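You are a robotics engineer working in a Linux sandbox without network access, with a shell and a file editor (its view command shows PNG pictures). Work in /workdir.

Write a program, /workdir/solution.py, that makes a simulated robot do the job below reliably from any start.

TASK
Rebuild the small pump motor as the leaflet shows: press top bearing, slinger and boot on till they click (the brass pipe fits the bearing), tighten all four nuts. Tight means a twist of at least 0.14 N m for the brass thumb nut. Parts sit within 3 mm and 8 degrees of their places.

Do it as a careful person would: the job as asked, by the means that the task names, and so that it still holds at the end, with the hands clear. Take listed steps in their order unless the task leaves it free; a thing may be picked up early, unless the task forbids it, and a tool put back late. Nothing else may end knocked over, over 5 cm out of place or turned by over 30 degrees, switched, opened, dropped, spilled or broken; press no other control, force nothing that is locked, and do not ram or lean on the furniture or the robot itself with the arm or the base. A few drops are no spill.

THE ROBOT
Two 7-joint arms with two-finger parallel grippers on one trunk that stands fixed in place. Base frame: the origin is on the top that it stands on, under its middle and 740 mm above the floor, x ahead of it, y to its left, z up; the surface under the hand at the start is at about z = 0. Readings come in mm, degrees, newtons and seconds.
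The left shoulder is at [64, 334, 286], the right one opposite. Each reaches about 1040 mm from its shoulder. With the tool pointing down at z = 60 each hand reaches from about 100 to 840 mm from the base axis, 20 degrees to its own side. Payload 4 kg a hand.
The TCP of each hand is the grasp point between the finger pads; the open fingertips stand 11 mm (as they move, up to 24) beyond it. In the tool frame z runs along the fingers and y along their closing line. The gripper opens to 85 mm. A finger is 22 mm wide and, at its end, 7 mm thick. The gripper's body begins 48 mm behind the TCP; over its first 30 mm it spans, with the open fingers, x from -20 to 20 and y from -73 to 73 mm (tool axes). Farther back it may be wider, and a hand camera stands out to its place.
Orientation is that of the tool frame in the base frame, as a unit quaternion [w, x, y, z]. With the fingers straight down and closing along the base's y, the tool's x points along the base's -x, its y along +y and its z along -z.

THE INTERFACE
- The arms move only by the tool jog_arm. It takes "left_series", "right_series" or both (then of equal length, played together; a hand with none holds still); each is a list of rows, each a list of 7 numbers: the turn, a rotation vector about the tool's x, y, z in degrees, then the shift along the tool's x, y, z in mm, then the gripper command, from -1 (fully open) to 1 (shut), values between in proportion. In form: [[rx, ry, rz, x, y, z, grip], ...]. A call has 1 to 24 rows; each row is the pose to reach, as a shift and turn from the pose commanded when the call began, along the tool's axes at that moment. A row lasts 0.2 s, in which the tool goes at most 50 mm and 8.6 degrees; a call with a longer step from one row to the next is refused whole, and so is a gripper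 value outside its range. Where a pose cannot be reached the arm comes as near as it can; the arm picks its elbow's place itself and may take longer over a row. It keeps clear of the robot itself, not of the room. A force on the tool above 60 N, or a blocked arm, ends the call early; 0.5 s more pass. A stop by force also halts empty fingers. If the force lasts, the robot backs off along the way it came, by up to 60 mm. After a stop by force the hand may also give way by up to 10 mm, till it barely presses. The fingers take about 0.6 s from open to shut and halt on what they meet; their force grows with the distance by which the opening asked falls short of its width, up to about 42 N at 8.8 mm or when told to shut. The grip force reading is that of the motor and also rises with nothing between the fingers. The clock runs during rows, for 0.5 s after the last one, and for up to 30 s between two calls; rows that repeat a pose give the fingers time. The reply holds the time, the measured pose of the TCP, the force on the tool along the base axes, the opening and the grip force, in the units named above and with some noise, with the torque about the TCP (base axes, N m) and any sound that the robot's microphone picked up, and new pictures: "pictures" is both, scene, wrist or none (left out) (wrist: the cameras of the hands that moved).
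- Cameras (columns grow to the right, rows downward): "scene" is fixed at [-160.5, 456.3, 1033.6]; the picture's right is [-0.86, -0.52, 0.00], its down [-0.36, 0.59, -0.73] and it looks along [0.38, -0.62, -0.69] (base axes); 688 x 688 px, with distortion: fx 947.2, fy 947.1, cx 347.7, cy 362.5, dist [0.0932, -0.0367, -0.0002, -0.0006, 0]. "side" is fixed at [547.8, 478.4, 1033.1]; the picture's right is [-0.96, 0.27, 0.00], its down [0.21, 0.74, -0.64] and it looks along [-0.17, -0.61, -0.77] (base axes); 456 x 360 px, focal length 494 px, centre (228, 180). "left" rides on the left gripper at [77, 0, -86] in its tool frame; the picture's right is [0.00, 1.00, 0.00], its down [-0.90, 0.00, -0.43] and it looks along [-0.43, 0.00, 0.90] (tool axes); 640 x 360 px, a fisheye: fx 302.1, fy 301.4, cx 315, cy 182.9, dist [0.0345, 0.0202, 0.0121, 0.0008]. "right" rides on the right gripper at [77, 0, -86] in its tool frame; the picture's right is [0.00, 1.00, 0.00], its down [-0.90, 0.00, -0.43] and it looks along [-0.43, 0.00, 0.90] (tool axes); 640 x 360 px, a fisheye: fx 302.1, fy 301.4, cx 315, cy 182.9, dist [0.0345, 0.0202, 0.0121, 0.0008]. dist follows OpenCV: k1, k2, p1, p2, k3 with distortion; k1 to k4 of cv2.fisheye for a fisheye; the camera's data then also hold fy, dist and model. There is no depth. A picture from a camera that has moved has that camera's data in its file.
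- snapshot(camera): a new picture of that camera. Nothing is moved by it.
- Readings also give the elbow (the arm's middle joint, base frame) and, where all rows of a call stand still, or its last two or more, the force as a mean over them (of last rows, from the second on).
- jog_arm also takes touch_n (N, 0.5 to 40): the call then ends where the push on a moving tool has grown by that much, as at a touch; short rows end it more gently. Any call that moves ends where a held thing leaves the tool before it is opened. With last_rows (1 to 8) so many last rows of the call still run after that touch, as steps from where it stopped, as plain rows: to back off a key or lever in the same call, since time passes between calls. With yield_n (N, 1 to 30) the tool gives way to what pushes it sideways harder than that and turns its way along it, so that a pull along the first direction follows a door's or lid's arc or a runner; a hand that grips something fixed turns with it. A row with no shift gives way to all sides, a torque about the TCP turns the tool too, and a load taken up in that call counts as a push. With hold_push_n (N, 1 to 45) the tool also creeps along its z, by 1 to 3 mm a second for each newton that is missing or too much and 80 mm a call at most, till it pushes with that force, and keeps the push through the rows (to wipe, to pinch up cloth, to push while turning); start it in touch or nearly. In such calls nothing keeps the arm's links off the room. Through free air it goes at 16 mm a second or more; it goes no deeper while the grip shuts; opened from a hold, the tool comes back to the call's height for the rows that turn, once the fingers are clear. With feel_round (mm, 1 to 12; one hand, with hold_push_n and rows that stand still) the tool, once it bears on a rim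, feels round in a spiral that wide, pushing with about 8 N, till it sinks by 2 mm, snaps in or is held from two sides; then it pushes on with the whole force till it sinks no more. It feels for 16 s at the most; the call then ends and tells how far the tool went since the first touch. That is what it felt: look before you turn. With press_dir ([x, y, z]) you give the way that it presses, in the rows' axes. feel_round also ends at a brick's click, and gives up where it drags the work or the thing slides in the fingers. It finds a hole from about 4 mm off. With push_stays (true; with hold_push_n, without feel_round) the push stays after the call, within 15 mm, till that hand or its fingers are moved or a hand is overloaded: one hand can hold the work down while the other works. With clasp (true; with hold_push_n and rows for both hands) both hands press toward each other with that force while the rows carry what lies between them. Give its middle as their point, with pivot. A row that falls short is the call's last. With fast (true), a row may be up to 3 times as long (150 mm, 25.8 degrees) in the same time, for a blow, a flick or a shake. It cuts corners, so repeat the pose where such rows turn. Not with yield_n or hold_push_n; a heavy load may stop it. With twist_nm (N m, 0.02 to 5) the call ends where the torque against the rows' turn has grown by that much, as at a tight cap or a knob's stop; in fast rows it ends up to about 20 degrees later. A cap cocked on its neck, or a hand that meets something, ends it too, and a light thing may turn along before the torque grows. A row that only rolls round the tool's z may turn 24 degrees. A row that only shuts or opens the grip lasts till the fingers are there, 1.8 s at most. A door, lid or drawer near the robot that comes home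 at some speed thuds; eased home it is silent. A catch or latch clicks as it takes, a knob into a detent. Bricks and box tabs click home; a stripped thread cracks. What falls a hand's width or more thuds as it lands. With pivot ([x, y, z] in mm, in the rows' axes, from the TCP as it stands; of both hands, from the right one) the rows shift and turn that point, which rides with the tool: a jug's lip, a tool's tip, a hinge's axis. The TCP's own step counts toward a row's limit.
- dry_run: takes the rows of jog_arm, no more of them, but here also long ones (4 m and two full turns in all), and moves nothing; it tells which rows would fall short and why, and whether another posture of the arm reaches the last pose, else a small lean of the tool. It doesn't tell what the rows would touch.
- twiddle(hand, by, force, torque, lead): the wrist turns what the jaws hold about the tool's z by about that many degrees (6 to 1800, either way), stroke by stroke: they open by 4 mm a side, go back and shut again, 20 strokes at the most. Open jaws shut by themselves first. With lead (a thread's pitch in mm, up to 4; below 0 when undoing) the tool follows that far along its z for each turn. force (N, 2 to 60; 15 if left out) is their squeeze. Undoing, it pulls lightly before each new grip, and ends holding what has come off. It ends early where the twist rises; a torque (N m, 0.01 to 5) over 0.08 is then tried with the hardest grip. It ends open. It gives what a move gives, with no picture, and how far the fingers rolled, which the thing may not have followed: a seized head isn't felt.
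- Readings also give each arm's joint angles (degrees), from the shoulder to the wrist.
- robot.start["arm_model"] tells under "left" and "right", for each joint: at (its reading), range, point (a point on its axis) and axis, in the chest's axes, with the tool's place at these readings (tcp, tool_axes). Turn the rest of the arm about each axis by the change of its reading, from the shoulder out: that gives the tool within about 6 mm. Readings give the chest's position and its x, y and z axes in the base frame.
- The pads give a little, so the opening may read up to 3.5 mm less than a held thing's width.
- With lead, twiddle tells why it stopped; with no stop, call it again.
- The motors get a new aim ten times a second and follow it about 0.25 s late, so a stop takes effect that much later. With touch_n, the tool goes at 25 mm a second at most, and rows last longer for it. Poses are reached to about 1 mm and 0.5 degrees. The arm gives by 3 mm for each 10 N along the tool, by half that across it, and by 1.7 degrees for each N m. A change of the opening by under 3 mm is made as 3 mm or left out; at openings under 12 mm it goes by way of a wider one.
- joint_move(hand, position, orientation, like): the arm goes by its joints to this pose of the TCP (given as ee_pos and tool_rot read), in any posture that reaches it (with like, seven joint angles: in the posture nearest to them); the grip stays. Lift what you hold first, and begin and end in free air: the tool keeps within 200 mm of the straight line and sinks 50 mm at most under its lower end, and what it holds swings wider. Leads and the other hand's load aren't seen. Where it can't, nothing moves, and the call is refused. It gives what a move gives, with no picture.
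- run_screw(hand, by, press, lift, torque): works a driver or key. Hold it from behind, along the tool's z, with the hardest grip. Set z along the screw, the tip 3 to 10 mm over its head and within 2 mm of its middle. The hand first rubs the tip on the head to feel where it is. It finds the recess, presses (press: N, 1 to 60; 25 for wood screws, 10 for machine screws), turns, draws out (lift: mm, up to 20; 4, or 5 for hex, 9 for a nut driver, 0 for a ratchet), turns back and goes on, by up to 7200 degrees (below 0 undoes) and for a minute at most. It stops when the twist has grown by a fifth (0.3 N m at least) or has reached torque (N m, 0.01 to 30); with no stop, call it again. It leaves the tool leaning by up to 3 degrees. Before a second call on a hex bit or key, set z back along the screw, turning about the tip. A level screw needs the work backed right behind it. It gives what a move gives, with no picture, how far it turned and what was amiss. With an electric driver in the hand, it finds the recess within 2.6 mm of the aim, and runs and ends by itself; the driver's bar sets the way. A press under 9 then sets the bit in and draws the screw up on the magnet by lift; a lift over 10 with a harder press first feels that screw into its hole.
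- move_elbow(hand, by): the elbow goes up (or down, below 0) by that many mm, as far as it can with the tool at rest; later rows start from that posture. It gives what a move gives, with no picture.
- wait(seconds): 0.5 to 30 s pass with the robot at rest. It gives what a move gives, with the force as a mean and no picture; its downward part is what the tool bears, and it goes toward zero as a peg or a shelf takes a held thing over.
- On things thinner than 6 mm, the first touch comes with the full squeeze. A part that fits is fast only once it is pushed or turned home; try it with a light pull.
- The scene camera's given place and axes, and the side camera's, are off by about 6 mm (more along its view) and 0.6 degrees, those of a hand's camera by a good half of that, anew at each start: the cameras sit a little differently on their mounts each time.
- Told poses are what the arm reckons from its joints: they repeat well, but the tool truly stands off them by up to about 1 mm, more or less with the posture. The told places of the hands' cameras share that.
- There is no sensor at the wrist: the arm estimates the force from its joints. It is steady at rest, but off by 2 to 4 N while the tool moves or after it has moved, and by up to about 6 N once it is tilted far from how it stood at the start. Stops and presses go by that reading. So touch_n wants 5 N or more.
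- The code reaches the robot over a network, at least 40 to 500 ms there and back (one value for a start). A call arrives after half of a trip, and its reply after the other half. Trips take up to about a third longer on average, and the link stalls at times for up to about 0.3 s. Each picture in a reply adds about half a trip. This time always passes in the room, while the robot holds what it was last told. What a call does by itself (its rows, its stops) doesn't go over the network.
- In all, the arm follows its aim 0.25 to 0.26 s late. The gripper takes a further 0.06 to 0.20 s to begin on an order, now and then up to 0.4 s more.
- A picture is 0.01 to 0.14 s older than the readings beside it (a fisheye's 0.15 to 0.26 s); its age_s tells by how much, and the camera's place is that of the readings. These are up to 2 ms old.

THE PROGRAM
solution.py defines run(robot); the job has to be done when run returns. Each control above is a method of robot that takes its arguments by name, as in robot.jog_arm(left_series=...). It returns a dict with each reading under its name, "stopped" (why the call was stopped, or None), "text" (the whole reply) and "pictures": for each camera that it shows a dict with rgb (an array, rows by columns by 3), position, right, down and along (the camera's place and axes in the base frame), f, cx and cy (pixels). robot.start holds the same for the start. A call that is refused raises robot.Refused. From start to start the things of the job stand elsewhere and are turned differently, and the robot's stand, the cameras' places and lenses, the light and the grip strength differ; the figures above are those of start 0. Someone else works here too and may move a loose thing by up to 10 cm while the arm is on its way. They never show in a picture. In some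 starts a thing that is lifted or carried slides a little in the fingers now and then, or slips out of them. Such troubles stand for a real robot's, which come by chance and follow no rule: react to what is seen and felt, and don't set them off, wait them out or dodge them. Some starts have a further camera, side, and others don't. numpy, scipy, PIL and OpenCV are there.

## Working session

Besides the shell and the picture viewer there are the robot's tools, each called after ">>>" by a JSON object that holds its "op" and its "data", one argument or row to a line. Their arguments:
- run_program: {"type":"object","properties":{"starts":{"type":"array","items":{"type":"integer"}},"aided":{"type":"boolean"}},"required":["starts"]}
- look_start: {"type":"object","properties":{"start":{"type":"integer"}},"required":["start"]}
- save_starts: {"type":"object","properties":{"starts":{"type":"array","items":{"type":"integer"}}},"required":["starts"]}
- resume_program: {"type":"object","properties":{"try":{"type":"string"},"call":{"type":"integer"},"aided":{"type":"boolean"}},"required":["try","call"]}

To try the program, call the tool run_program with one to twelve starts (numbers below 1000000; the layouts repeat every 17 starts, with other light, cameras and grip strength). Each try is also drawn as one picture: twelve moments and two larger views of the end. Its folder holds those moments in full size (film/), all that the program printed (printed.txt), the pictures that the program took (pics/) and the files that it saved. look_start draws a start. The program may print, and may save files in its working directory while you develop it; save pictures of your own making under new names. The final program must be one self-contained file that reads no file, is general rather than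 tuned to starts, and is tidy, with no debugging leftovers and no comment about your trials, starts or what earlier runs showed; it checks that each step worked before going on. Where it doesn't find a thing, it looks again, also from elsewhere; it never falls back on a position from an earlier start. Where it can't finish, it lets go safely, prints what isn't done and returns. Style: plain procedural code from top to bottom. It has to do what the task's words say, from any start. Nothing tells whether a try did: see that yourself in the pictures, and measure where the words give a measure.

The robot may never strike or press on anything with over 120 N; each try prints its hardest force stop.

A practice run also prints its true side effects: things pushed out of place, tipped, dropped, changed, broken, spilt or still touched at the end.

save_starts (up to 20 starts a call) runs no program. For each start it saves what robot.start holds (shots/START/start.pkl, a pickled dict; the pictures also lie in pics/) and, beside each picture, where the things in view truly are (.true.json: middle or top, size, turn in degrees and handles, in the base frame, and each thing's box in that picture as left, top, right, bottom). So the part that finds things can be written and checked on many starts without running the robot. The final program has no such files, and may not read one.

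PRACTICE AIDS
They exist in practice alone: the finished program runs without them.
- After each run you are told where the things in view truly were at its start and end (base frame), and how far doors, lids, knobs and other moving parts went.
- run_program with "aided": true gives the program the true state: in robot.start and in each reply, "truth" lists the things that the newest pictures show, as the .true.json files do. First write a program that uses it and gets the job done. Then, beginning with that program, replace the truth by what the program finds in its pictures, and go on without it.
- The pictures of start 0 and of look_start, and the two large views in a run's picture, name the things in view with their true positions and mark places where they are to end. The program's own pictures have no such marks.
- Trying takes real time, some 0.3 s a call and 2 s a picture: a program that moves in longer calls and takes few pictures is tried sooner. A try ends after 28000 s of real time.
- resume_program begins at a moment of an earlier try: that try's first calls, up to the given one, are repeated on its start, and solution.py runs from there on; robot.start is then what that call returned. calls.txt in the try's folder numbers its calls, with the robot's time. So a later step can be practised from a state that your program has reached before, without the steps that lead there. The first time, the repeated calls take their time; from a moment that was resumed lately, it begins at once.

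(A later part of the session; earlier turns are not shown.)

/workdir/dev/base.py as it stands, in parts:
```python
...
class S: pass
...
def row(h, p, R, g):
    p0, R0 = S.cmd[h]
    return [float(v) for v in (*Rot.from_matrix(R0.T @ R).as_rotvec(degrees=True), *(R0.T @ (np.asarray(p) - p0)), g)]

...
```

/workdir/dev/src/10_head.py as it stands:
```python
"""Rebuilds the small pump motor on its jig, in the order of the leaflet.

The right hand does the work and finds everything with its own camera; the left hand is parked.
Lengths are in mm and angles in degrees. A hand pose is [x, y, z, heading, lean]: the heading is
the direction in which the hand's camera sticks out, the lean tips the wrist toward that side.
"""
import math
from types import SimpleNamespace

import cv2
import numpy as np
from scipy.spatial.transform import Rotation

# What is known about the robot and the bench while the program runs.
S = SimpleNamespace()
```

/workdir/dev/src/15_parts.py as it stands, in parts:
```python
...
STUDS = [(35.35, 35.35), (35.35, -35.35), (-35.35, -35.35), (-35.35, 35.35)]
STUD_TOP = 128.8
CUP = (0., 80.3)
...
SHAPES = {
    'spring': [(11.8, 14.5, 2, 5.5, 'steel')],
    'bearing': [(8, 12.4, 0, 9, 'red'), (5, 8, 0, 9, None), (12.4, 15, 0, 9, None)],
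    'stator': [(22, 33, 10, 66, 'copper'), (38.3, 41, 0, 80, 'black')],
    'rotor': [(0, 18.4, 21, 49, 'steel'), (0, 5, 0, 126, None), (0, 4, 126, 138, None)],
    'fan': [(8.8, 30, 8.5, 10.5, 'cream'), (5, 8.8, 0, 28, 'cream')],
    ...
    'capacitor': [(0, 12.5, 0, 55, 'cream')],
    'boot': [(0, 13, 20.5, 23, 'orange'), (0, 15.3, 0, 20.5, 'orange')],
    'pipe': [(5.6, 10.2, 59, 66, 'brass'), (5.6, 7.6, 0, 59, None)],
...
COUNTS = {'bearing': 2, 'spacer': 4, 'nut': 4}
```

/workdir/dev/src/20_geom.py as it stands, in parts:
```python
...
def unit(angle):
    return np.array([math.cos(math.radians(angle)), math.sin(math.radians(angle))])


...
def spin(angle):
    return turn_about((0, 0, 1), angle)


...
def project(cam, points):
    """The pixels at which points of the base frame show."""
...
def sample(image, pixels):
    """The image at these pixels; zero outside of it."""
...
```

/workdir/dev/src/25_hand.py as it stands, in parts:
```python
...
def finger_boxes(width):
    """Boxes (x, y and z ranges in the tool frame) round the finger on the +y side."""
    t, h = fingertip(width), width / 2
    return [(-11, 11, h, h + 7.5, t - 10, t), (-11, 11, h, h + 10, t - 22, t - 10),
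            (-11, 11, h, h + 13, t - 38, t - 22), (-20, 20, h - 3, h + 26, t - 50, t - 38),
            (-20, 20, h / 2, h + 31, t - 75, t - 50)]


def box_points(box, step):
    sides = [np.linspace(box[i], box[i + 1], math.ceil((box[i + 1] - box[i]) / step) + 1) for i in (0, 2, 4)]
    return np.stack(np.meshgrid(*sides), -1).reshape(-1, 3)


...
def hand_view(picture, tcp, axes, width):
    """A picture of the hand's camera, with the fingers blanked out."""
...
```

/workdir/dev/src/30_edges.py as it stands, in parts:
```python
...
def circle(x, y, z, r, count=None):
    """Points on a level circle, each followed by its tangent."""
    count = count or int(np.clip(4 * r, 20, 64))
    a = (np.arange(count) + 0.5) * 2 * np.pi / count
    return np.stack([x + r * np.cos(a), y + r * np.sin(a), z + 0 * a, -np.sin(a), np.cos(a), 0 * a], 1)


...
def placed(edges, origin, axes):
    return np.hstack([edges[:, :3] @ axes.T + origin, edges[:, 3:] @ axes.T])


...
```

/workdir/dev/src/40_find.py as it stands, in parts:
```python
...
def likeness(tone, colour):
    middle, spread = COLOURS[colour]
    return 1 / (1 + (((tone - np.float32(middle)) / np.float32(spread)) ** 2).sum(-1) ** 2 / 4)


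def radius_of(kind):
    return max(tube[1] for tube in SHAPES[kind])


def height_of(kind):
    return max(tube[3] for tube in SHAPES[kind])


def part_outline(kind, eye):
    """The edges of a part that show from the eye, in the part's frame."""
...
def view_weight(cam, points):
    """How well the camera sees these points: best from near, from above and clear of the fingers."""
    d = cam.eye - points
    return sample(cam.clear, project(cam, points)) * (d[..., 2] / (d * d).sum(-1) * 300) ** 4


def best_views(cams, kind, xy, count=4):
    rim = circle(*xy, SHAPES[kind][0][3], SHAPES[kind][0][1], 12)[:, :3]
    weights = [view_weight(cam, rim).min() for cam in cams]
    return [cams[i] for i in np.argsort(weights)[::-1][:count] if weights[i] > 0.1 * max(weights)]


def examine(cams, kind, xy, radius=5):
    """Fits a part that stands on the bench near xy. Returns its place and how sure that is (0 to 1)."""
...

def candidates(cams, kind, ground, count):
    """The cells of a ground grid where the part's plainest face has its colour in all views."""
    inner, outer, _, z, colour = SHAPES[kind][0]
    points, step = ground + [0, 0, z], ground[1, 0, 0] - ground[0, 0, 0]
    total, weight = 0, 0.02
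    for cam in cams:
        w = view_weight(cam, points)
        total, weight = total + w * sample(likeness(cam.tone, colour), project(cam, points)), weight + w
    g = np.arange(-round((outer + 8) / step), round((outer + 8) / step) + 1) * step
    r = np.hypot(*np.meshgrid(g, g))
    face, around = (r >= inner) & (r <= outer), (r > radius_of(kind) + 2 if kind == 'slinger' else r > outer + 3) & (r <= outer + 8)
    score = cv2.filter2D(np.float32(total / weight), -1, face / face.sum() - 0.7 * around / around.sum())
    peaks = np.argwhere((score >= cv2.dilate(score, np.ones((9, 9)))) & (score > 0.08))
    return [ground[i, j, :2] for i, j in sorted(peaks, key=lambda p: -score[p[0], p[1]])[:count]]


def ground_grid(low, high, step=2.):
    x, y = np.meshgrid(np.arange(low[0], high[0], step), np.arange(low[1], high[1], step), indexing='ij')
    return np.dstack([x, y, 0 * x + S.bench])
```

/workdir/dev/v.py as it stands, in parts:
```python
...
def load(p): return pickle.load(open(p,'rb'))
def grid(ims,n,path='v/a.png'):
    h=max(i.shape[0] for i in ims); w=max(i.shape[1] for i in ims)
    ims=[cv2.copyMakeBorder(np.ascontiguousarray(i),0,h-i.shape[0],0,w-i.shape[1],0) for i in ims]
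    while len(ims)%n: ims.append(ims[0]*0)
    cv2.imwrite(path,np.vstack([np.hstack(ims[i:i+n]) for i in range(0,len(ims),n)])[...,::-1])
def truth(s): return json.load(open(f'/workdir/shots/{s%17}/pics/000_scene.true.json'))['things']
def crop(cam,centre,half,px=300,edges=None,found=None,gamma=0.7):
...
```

```bash
cd /workdir; python3 - <<'E'
import re
p='dev/src/40_find.py'; s=open(p).read()
a=s.index('def candidates'); b=s.index('def ground_grid')
s=s[:a]+'''def candidates(cams, kind, ground, count):
    """The cells of a ground grid where the part's plainest face has its colour, with the mat round it."""
    inner, outer, _, z, colour = SHAPES[kind][0]
    points, step, rim = ground + [0, 0, z], ground[1, 0, 0] - ground[0, 0, 0], radius_of(kind)
    total, weight = 0, 0.02
    for cam in cams:
        w = view_weight(cam, points)[..., None]
        likes = np.dstack([likeness(cam.tone, colour), likeness(cam.tone, 'mat')])
        total, weight = total + w * sample(likes, project(cam, points)), weight + w
    g = np.arange(-round((rim + 8) / step), round((rim + 8) / step) + 1) * step
    r = np.hypot(*np.meshgrid(g, g))
    face, around = (r >= inner) & (r <= outer), (r > rim + 2) & (r <= rim + 8)
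    likes = np.float32(total / weight)
    score = cv2.filter2D(likes[..., 0], -1, face / face.sum()) * cv2.filter2D(likes[..., 1], -1, around / around.sum())
    peaks = np.argwhere((score >= cv2.dilate(score, np.ones((9, 9)))) & (score > 0.06))
    return [ground[i, j, :2] for i, j in sorted(peaks, key=lambda p: -score[p[0], p[1]])[:count]]


'''+s[b:]
open(p,'w').write(s)
E
cat > /tmp/a.py <<'E'
exec(open('dev/v.py').read())
cal=load('dev/cal007.pkl'); D={}; ims=[]
for s in cal:
    S.mount,o,yaw=cal[s]; S.bench=o[2]
    cams=[hand_view(v,v['tcp'],v['R'],v['width']) for v in load(f'runs/007_start{s}/views.pkl') if v['tag'] in('survey','calib')]
    G=ground_grid(o[:2]+[-400,-490],o[:2]+[180,200])
    for kind in ('boot','slinger','pipe','stator'):
        p,q=max((examine(cams,kind,c) for c in candidates(cams,kind,G,5)),key=lambda r:r[1])
        bv=best_views(cams,kind,p)
        org=np.array([*p,S.bench]); ims.append(crop(bv[0],org+[0,0,SHAPES[kind][0][3]],radius_of(kind)*1.6,140,placed(part_outline(kind,bv[0].eye-org),org,np.eye(3))))
        for cam in bv:
          for k,(r0,r1,_,z,c) in enumerate(SHAPES[kind]):
            if not c: continue
            P=np.vstack([circle(*p,z,r0+(r1-r0)*f,24)[:,:3] for f in (.3,.7)])
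            D.setdefault((kind,k),[]).append(np.median(sample(cam.tone,project(cam,P)),0))
for k,v in D.items():
    v=np.array(v); print(k,len(v),*[np.percentile(v[:,i],[2,15,50,85,98]) for i in range(3)])
grid([ims[4*j+i] for i in range(4) for j in range(9)],9)
E
python3 /tmp/a.py
```

```text
('boot', 0) 36 [-0.37 -0.17  0.05  0.28  0.38] [0.29 0.43 0.61 0.67 0.7 ] [-1.63 -1.36 -0.71 -0.37 -0.14]
('boot', 1) 36 [-0.37 -0.17  0.05  0.28  0.38] [0.29 0.43 0.61 0.67 0.7 ] [-1.61 -1.35 -0.72 -0.39 -0.15]
('slinger', 0) 34 [-0.63 -0.16  0.04  0.2   0.26] [-0.46 -0.45 -0.32 -0.22 -0.08] [0.23 0.27 0.33 0.36 0.37]
('slinger', 1) 34 [-1.02 -0.41 -0.2  -0.07  0.04] [-0.49 -0.43 -0.33 -0.24 -0.11] [0.24 0.29 0.32 0.34 0.37]
('pipe', 0) 36 [-0.83 -0.59 -0.28  0.37  0.52] [0.15 0.24 0.33 0.35 0.37] [-0.7  -0.65 -0.58 -0.42  0.08]
('stator', 0) 31 [-1.71 -1.4  -1.07 -0.79 -0.3 ] [0.47 0.64 0.72 0.81 0.84] [-0.51 -0.39 -0.34 -0.24 -0.11]
('stator', 1) 31 [-1.36 -1.12 -0.96 -0.65 -0.48] [0.09 0.12 0.15 0.16 0.17] [0.03 0.05 0.06 0.08 0.1 ]
```

View /workdir/v/a.png

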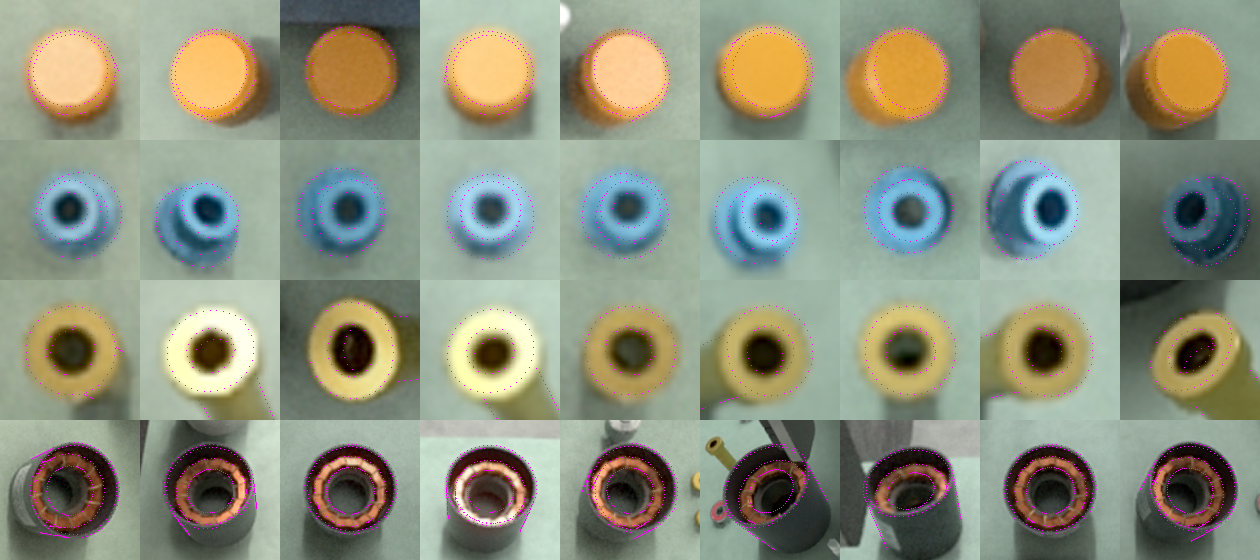

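```bash
cd /workdir; sed -i "s/'blue': .*/'blue': ((0, -0.33, 0.32), (0.7, 0.2, 0.12)),/; s/(0, 15.3, 0, 20.5, 'orange')/(0, 15.3, 0, 20.5, None)/; s/'orange': .*/'orange': ((0, 0.58, -0.8), (0.6, 0.25, 0.6)),/" dev/src/15_parts.py
cat > /tmp/a.py <<'E'
exec(open('dev/v.py').read())
cal=load('dev/cal007.pkl'); D={}; ims=[]; bell=[]
for s in cal:
    S.mount,o,yaw=cal[s]; S.bench=o[2]
    cams=[hand_view(v,v['tcp'],v['R'],v['width']) for v in load(f'runs/007_start{s}/views.pkl') if v['tag'] in('survey','calib')]
    t=[t for t in truth(s) if 'stator' in t['name']][0]
    p,q=examine(cams,'stator',t['centre'][:2])
    A,Z=np.meshgrid(np.arange(0,360,1.)+t['yaw'],np.arange(80,0,-0.7))
    n=np.dstack([np.cos(np.radians(A)),np.sin(np.radians(A)),0*A]); P=n*41.3+[*p,0]; P[...,2]=Z+S.bench
    tot=0;W=1e-6
    for cam in cams:
        d=cam.eye-P; w=np.maximum((d*n).sum(2)/np.linalg.norm(d,axis=2)-0.1,0)**2*sample(cam.clear,project(cam,P))/(d*d).sum(2)*1e5
        tot=tot+w[...,None]*sample(cam.image,project(cam,P)); W=W+w
    ims.append((255*(tot/W[...,None]/255)**0.6).astype(np.uint8))
    # copper fit
    bv=best_views(cams,'stator',p)
    res=[]
    for z in range(44,70,2):
        res.append(np.mean([likeness(sample(c.tone,project(c,circle(*p,z,27)[:,:3])),'copper').mean() for c in bv]))
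    t=[t for t in truth(s) if 'bell' in t['name']][0]
    p2,q=examine(cams,'bell',t['centre'][:2]); c=best_views(cams,'bell',p2)[0]
    bell.append(crop(c,[*p2,10],65,360,np.vstack([circle(*(p2+50*unit(t['yaw']+45+90*k)),10,7.5) for k in range(4)])))
    print(s,t['yaw'],np.array(res))
grid(ims+[b for b in bell[:3]],3)
E
python3 /tmp/a.py
```

```text
0 59.0 [0.51 0.55 0.57 0.59 0.61 0.65 0.69 0.73 0.78 0.8  0.8  0.8  0.75]
3 166.0 [0.27 0.31 0.35 0.39 0.44 0.49 0.58 0.63 0.66 0.63 0.62 0.64 0.63]
4 -115.0 [0.49 0.5  0.51 0.51 0.55 0.59 0.63 0.66 0.68 0.68 0.68 0.69 0.67]
7 42.0 [0.2  0.23 0.29 0.35 0.36 0.36 0.4  0.44 0.46 0.43 0.38 0.36 0.37]
9 139.0 [0.46 0.51 0.56 0.59 0.62 0.66 0.71 0.75 0.78 0.81 0.83 0.83 0.81]
12 -74.0 [0.31 0.36 0.43 0.48 0.53 0.61 0.68 0.72 0.76 0.76 0.77 0.75 0.69]
13 -133.0 [0.09 0.11 0.15 0.19 0.24 0.29 0.36 0.46 0.5  0.51 0.52 0.53 0.54]
14 -84.0 [0.5  0.55 0.62 0.67 0.71 0.77 0.8  0.81 0.8  0.77 0.72 0.7  0.68]
15 70.0 [0.29 0.33 0.38 0.43 0.46 0.52 0.57 0.61 0.67 0.71 0.73 0.74 0.72]
```

View /workdir/v/a.png

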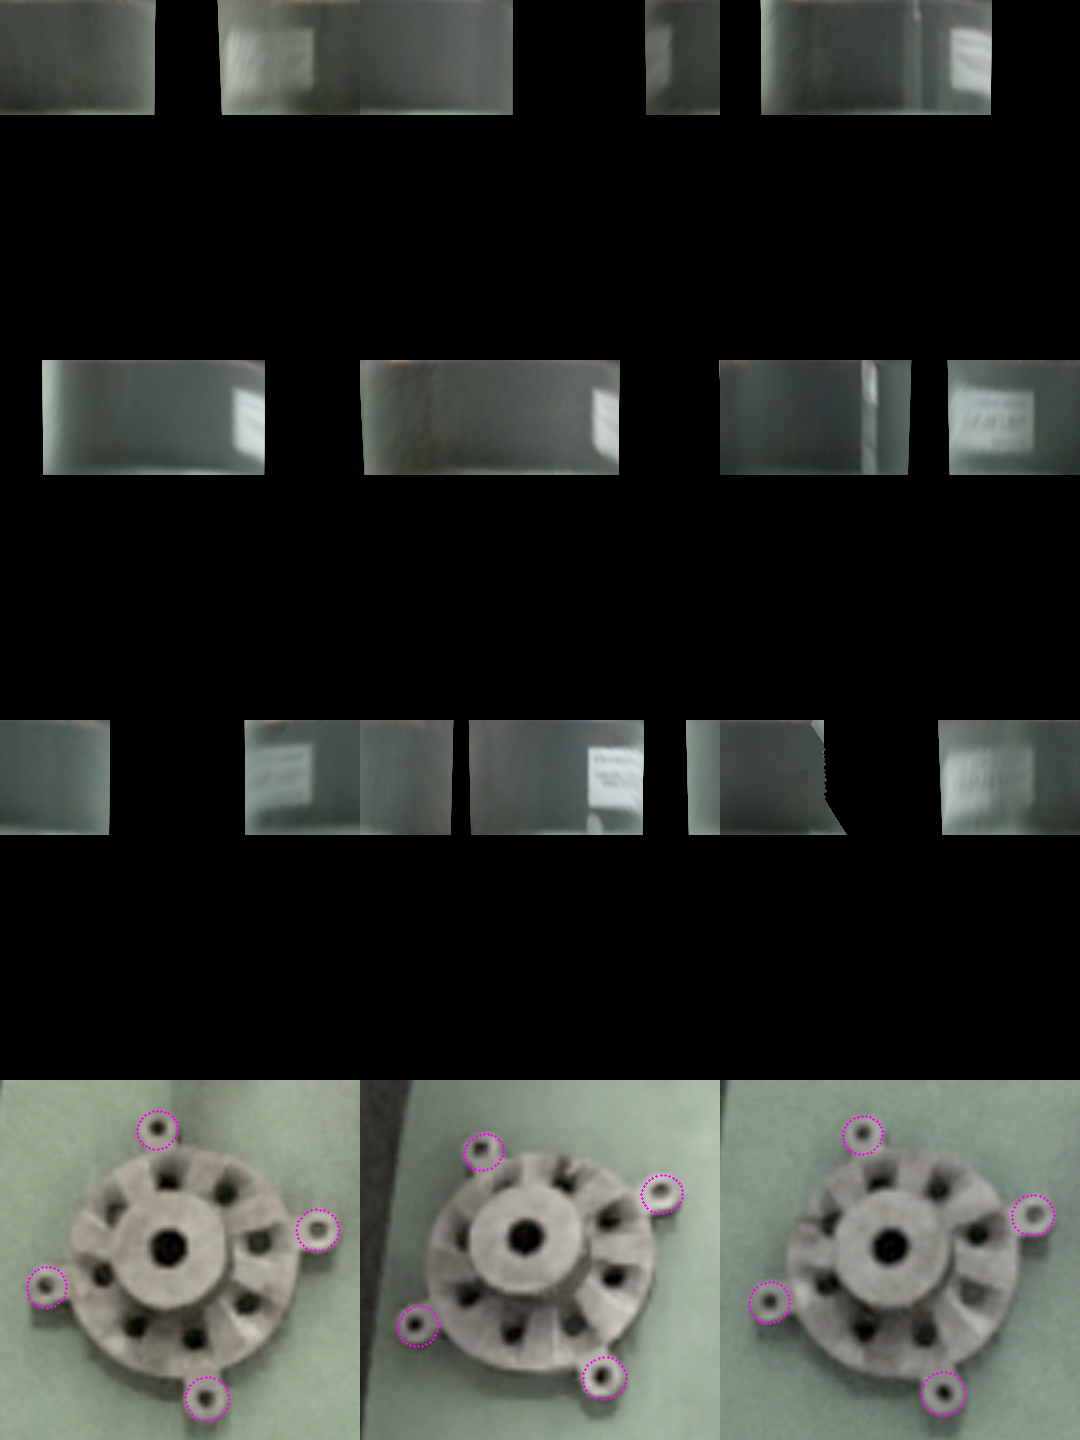

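```bash
cd /workdir; sed -i "s/(22, 33, 10, 66, 'copper')/(22, 32, 10, 63, 'copper')/" dev/src/15_parts.py
cat >> dev/src/40_find.py <<'E'


def find_parts(cams, wanted, ground, others=()):
    """The best match for each wanted kind of part, so that no two of them or of the others overlap."""
    rivals = {'nut', 'sleeve'} if {'nut', 'sleeve'} & set(wanted) else set()
    matches = [(*examine(cams, kind, xy), kind) for kind in sorted(set(wanted) | rivals)
               for xy in candidates(cams, kind, ground, wanted.count(kind) + 6)]
    wanted, taken, found = list(wanted), list(others), []
    for xy, sure, kind in sorted(matches, key=lambda m: -m[1]):
        part = SimpleNamespace(kind=kind, xy=xy, sure=sure, yaw=0.)
        if sure < 0.16 or np.abs(xy - S.jig[:2]).max() < 62 or any(
                np.linalg.norm(xy - p.xy) < radius_of(kind) + radius_of(p.kind) - 4 for p in taken):
            continue
        taken.append(part)
        if kind in wanted:
            wanted.remove(kind)
            found.append(part)
    return found
E
cat > dev/src/45_room.py <<'E'

# ---------------------------------------------------------------- room for the hand

CELL = 2.
LEVELS = np.r_[0:160:5, 160:400:20]
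BODY = [(-20, 20, 0, 70, -95, -48), (-38, 38, 0, 38, -135, -78), (38, 99, 0, 20, -125, -81),
        (-58, -30, 0, 20, -118, -82), (-45, 80, 0, 46, -170, -135), (-45, 45, 0, 45, -330, -170)]


def map_bench(cams):
    """Maps the heights of all that isn't a loose part: what the mat was never seen through is solid."""
    ground = ground_grid(S.jig[:2] + [-480, -560], S.jig[:2] + [420, 340], CELL)
    bare = [cv2.morphologyEx(np.float32(likeness(cam.tone, 'mat') > 0.5) * cam.clear, cv2.MORPH_OPEN, np.ones((3, 3)))
            for cam in cams]
    heights = np.full(ground.shape[:2], 110, np.float32)
    for z in (80, 60, 45, 30, 20, 10, 1):
        for cam, mat in zip(cams, bare):
            heights[sample(mat, project(cam, ground + [0, 0, z])) > 0.5] = z - 1
    wall = np.argmax((heights == 0).sum(0) > 60)
    S.corner = ground[0, 0, :2]
    for part in S.loose:
        draw_disc(heights, part.xy, reach_of(part.kind) + 5, 0)
    heights = cv2.morphologyEx(heights, cv2.MORPH_OPEN, np.ones((3, 3)))
    ahead = ground[:, 0, 0] > S.jig[0] + 120
    solid = heights[ahead] > 0
    heights[ahead] = solid * (np.cumsum(solid, 0) * CELL * 1.8 + 4)
    heights[:, :wall] = 999
    draw_disc(heights, S.base, 50, 999)
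    S.heights, S.wall = heights, ground[0, wall, 1]


def reach_of(kind):
    return 58 if kind == 'bell' else radius_of(kind)


def draw_disc(heights, xy, radius, height):
    x, y = ((np.asarray(xy) - S.corner) / CELL * 16).round().astype(int).tolist()
    cv2.circle(heights, (y, x), int(radius / CELL * 16), float(height), -1, shift=4)


def free_room(but=None):
    """For each level, how far each cell is from anything that rises above it."""
    heights = S.heights.copy()
    discs = [(p.xy, reach_of(p.kind), height_of(p.kind) + 8 * (p.kind == 'capacitor')) for p in S.loose if p is not but]
    discs += [(on_jig(*stud)[:2], 11, STUD_TOP + 5) for stud in STUDS]
    discs += [(S.jig[:2], 42, 130), (S.jig[:2], 6, 155), (on_jig(*CUP)[:2], 16, S.cup_top)]
    for xy, radius, height in discs:
        disc = np.zeros_like(heights)
        draw_disc(disc, xy, radius, height)
        heights = np.maximum(heights, disc)
    return np.array([cv2.distanceTransform(np.uint8(heights <= level), cv2.DIST_L2, 5) for level in LEVELS]) * CELL - 1


def gap(room, points, below=3):
    """The least level distance from these points to anything that rises to within `below` of them."""
    level = np.maximum(np.searchsorted(LEVELS, points[:, 2] - S.bench - below, 'right') - 1, 0)
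    cells = np.clip(((points[:, :2] - S.corner) / CELL).round().astype(int), 0, np.array(room.shape[1:]) - 1)
    return room[level, cells[:, 0], cells[:, 1]].min()


@functools.lru_cache(None)
def hand_points(width):
    both = [np.vstack([box_points(box, step) * [1, side, 1] for box in boxes for side in (1, -1)])
            for boxes, step in ((finger_boxes(width), 8), (BODY, 20))]
    return both


def hand_gap(room, tcp, axes, width):
    """How much room the hand has to spare; its body is given 8 mm more than its fingers."""
    fingers, body = (points @ axes.T + tcp for points in hand_points(round(width)))
    return min(gap(room, fingers), gap(room, body, 10) - 8)


def on_jig(x, y, z=0):
    return S.jig + spin(S.jig_yaw) @ [x, y, z]
E
sed -i 's/^import math$/import functools\nimport math/' dev/src/10_head.py
cat > dev/t10.py <<'E'
exec(open('dev/v.py').read())
cal=load('dev/cal007.pkl'); ims=[]; out={}
for s in [int(a) for a in sys.argv[1:]] or cal:
    S.mount,o,yaw=cal[s]; S.bench=o[2]; S.jig=o; S.jig_yaw=yaw; S.base=np.array([60,-330.]); t0=time.time()
    cams=[hand_view(v,v['tcp'],v['R'],v['width']) for v in load(f'runs/007_start{s}/views.pkl') if v['tag'] in('survey','calib')]
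    G=ground_grid(o[:2]+[-400,-490],o[:2]+[180,240])
    T=truth(s); wanted=[k for k in SHAPES for _ in range(COUNTS.get(k,1))]
    S.loose=find_parts(cams,wanted,G)
    print('start',s,len(S.loose),'of',len(wanted),end=' ')
    for t in T:
        p=min(S.loose,key=lambda p:np.linalg.norm(t['centre'][:2]-p.xy))
        if np.linalg.norm(t['centre'][:2]-p.xy)>3 or p.kind not in t['name']: print('MISS',t['name'],t['centre'],p.kind,p.xy,end=' ')
    print([(p.kind,round(p.sure,2)) for p in S.loose[-3:]])
    map_bench(cams); print('  wall',S.wall-o[1],'%.1f s'%(time.time()-t0))
    im=cv2.applyColorMap(np.uint8(np.clip(S.heights*2,0,255)),cv2.COLORMAP_JET)[...,::-1].copy()
    for p in S.loose: cv2.circle(im,tuple(((p.xy-S.corner)/2).round().astype(int)[::-1].tolist()),int(reach_of(p.kind)/2),(255,255,255))
    ims.append(im[::-1,::-1]); out[s]=dict(vars(S))
grid(ims,3); pickle.dump(out,open('dev/state007.pkl','wb'))
E
python3 dev/t10.py
```

```text
start 0 20 of 20 [('spring', 0.34), ('boot', 0.32), ('stator', 0.27)]
  wall -488.0 5.6 s
start 3 19 of 20 MISS small end bell [384.0, -356.0, 16.0] rotor [ 487.67 -287.07] [('fan', 0.39), ('rotor', 0.28), ('stator', 0.26)]
  wall -488.0 4.4 s
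start 4 20 of 20 [('stator', 0.28), ('boot', 0.27), ('sleeve', 0.24)]
  wall -490.0 4.7 s
start 7 19 of 20 MISS brass thumb nut [153.0, -596.0, 7.0] slinger [ 257.49 -564.43] [('slinger', 0.29), ('rotor', 0.28), ('stator', 0.22)]
  wall -490.0 4.2 s
start 9 19 of 20 MISS small end bell [212.0, -327.0, 16.0] nut [ 334.3  -238.88] [('bearing', 0.31), ('spring', 0.25), ('spacer', 0.22)]
  wall -488.0 4.3 s
start 12 16 of 20 MISS wave spring [180.0, -467.0, 4.0] sleeve [ 148.92 -533.14] MISS small end bell [398.0, -655.0, 16.0] spacer [ 493.62 -639.24] MISS stud spacer [100.0, -172.0, 5.0] bearing [118.42 -97.14] MISS stud spacer [169.0, -297.0, 5.0] rotor [ 202.42 -239.14] [('spacer', 0.36), ('sleeve', 0.23), ('stator', 0.21)]
  wall -491.99999999999994 4.3 s
start 13 18 of 20 MISS wave spring [157.0, 271.0, 4.0] bearing [169.49 115.84] MISS small end bell [304.0, -353.0, 16.0] fan [ 232.79 -242.06] [('spacer', 0.27), ('spacer', 0.25), ('fan', 0.23)]
  wall -490.0 4.0 s
start 14 20 of 20 [('stator', 0.28), ('nut', 0.24), ('nut', 0.22)]
  wall -489.99999999999994 3.8 s
start 15 18 of 20 MISS wave spring [0.0, -476.0, 4.0] stator [ 170.69 -509.49] MISS brass thumb nut [92.0, -611.0, 7.0] fan [  83.79 -694.69] [('rotor', 0.3), ('stator', 0.29), ('slinger', 0.17)]
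  wall -488.00000000000006 3.8 s
```

View /workdir/v/a.png

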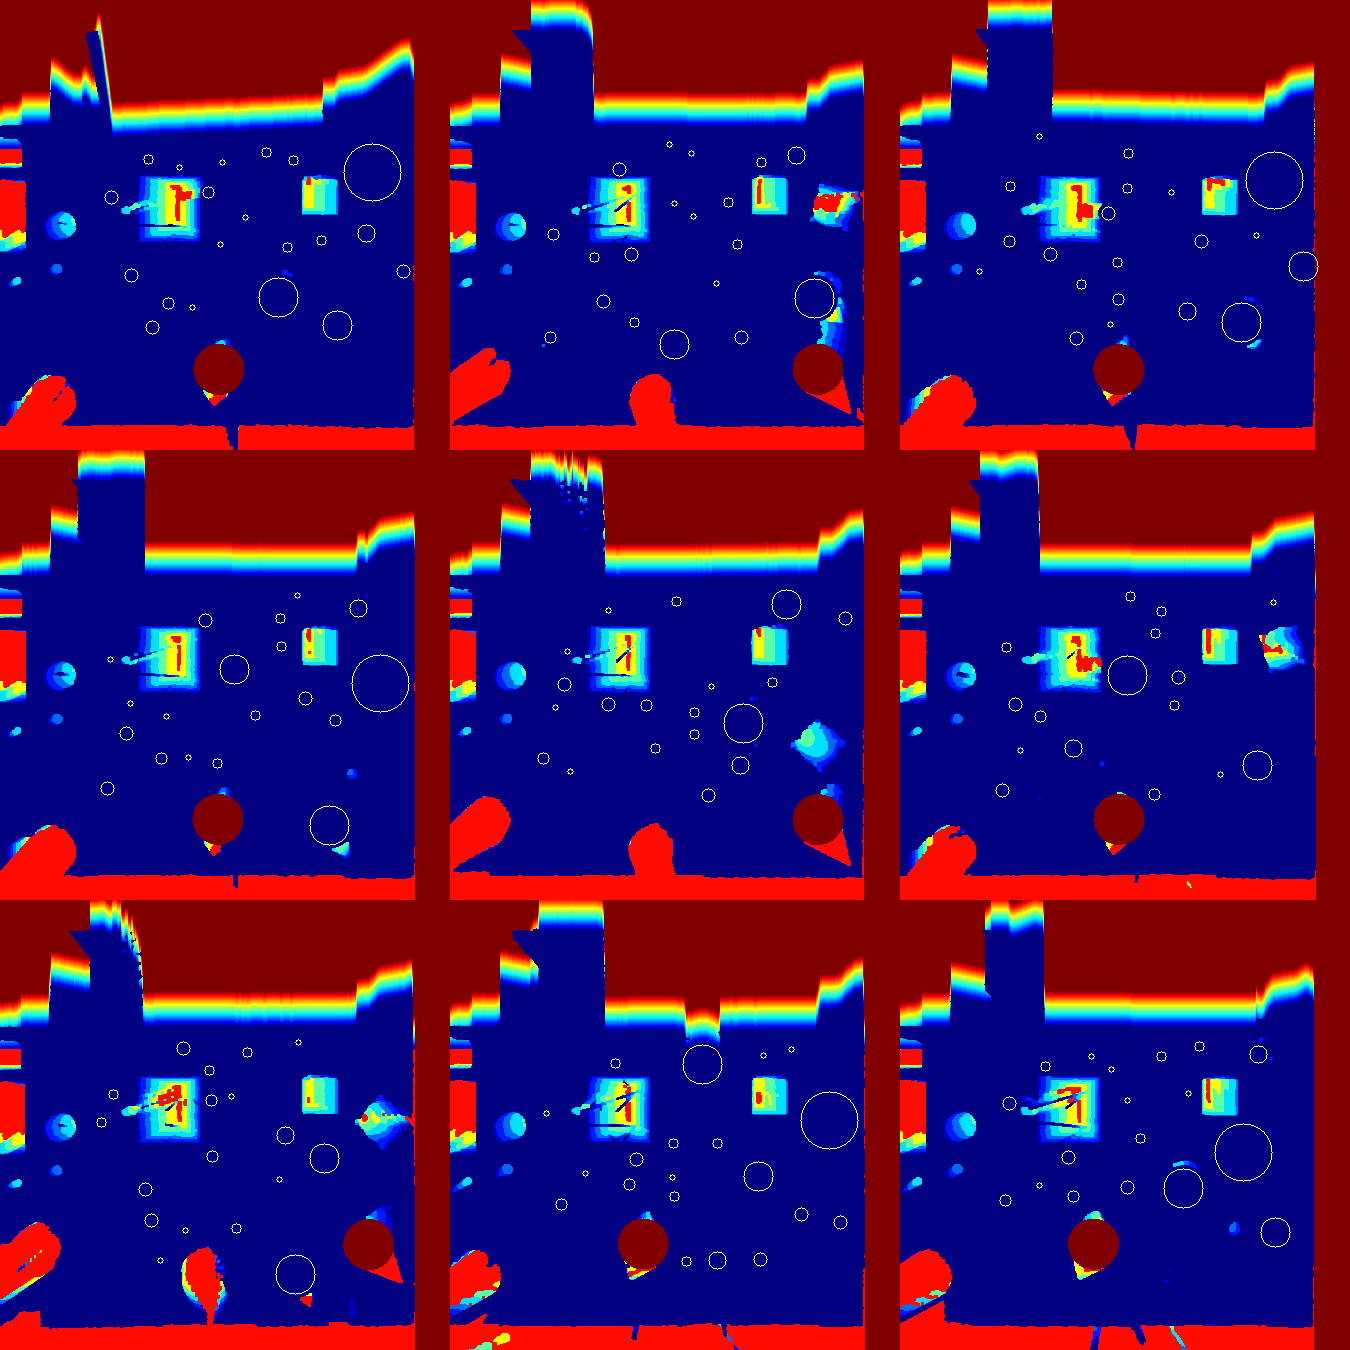

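```bash
cd /workdir; cat > /tmp/a.py <<'E'
exec(open('dev/v.py').read())
cal=load('dev/cal007.pkl'); ims=[]
for s,kind,xy in [(7,'nut',(153,-596)),(15,'nut',(92,-611)),(12,'spring',(180,-467)),(13,'spring',(157,271)),(15,'spring',(0,-476)),(12,'spacer',(100,-172)),(12,'spacer',(169,-297)),(15,'slinger',None),(3,'bell',(384,-356)),(9,'bell',(212,-327))]:
    S.mount,o,yaw=cal[s]; S.bench=o[2]
    cams=[hand_view(v,v['tcp'],v['R'],v['width']) for v in load(f'runs/007_start{s}/views.pkl') if v['tag'] in('survey','calib')]
    if xy is None: xy=[p for p in load('dev/state007.pkl')[s]['loose'] if p.kind==kind][0].xy
    p,q=examine(cams,kind,xy); print(s,kind,p,q,S.why, candidates(cams,kind,ground_grid(np.array(xy)-80,np.array(xy)+80),2))
    org=np.array([*p,S.bench]); row=[crop(c,org+[0,0,5],reach_of(kind)*2,130,placed(part_outline(kind,c.eye-org),org,np.eye(3))) for c in best_views(cams,kind,p)]
    ims+=row+[row[0]*0]*(4-len(row))
grid(ims,8)
E
python3 /tmp/a.py
```

```text
7 nut [ 152.3 -597.4] 0.1499799239978735 (0.82, 0.18, 2) [array([ 157., -598.]), array([ 161., -630.])]
15 nut [  91.3 -611. ] 0.12364592759269788 (0.82, 0.15, 2) [array([  96., -611.]), array([  80., -671.])]
12 spring [ 183.5 -463.5] 0.10583661888798909 (0.23, 0.45, 4) [array([ 182., -467.]), array([ 176., -443.])]
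13 spring [158.4 268.9] 0.08978191601790228 (0.22, 0.41, 2) [array([157., 271.]), array([ 79., 305.])]
15 spring [  -3.5 -473.2] 0.14904109637895807 (0.27, 0.55, 2) [array([   0., -476.]), array([  10., -498.])]
12 spacer [ 100.  -170.6] 0.265614562945638 (0.53, 0.5, 4) [array([ 104., -170.]), array([ 140., -102.])]
12 spacer [ 168.3 -295.6] 0.20857571204199163 (0.33, 0.64, 4) [array([ 223., -239.]), array([ 169., -295.])]
15 slinger [ 155.19 -289.39] 0.1728262127493087 (0.37, 0.46, 4) [array([ 155.19, -289.39])]
3 bell [ 384.  -357.4] 0.29181220682131354 (0.47, 0.62, 3) [array([ 372., -330.]), array([ 360., -346.])]
9 bell [ 211.3 -327. ] 0.359110006666334 (0.49, 0.73, 3) [array([ 212., -327.]), array([ 216., -291.])]
```

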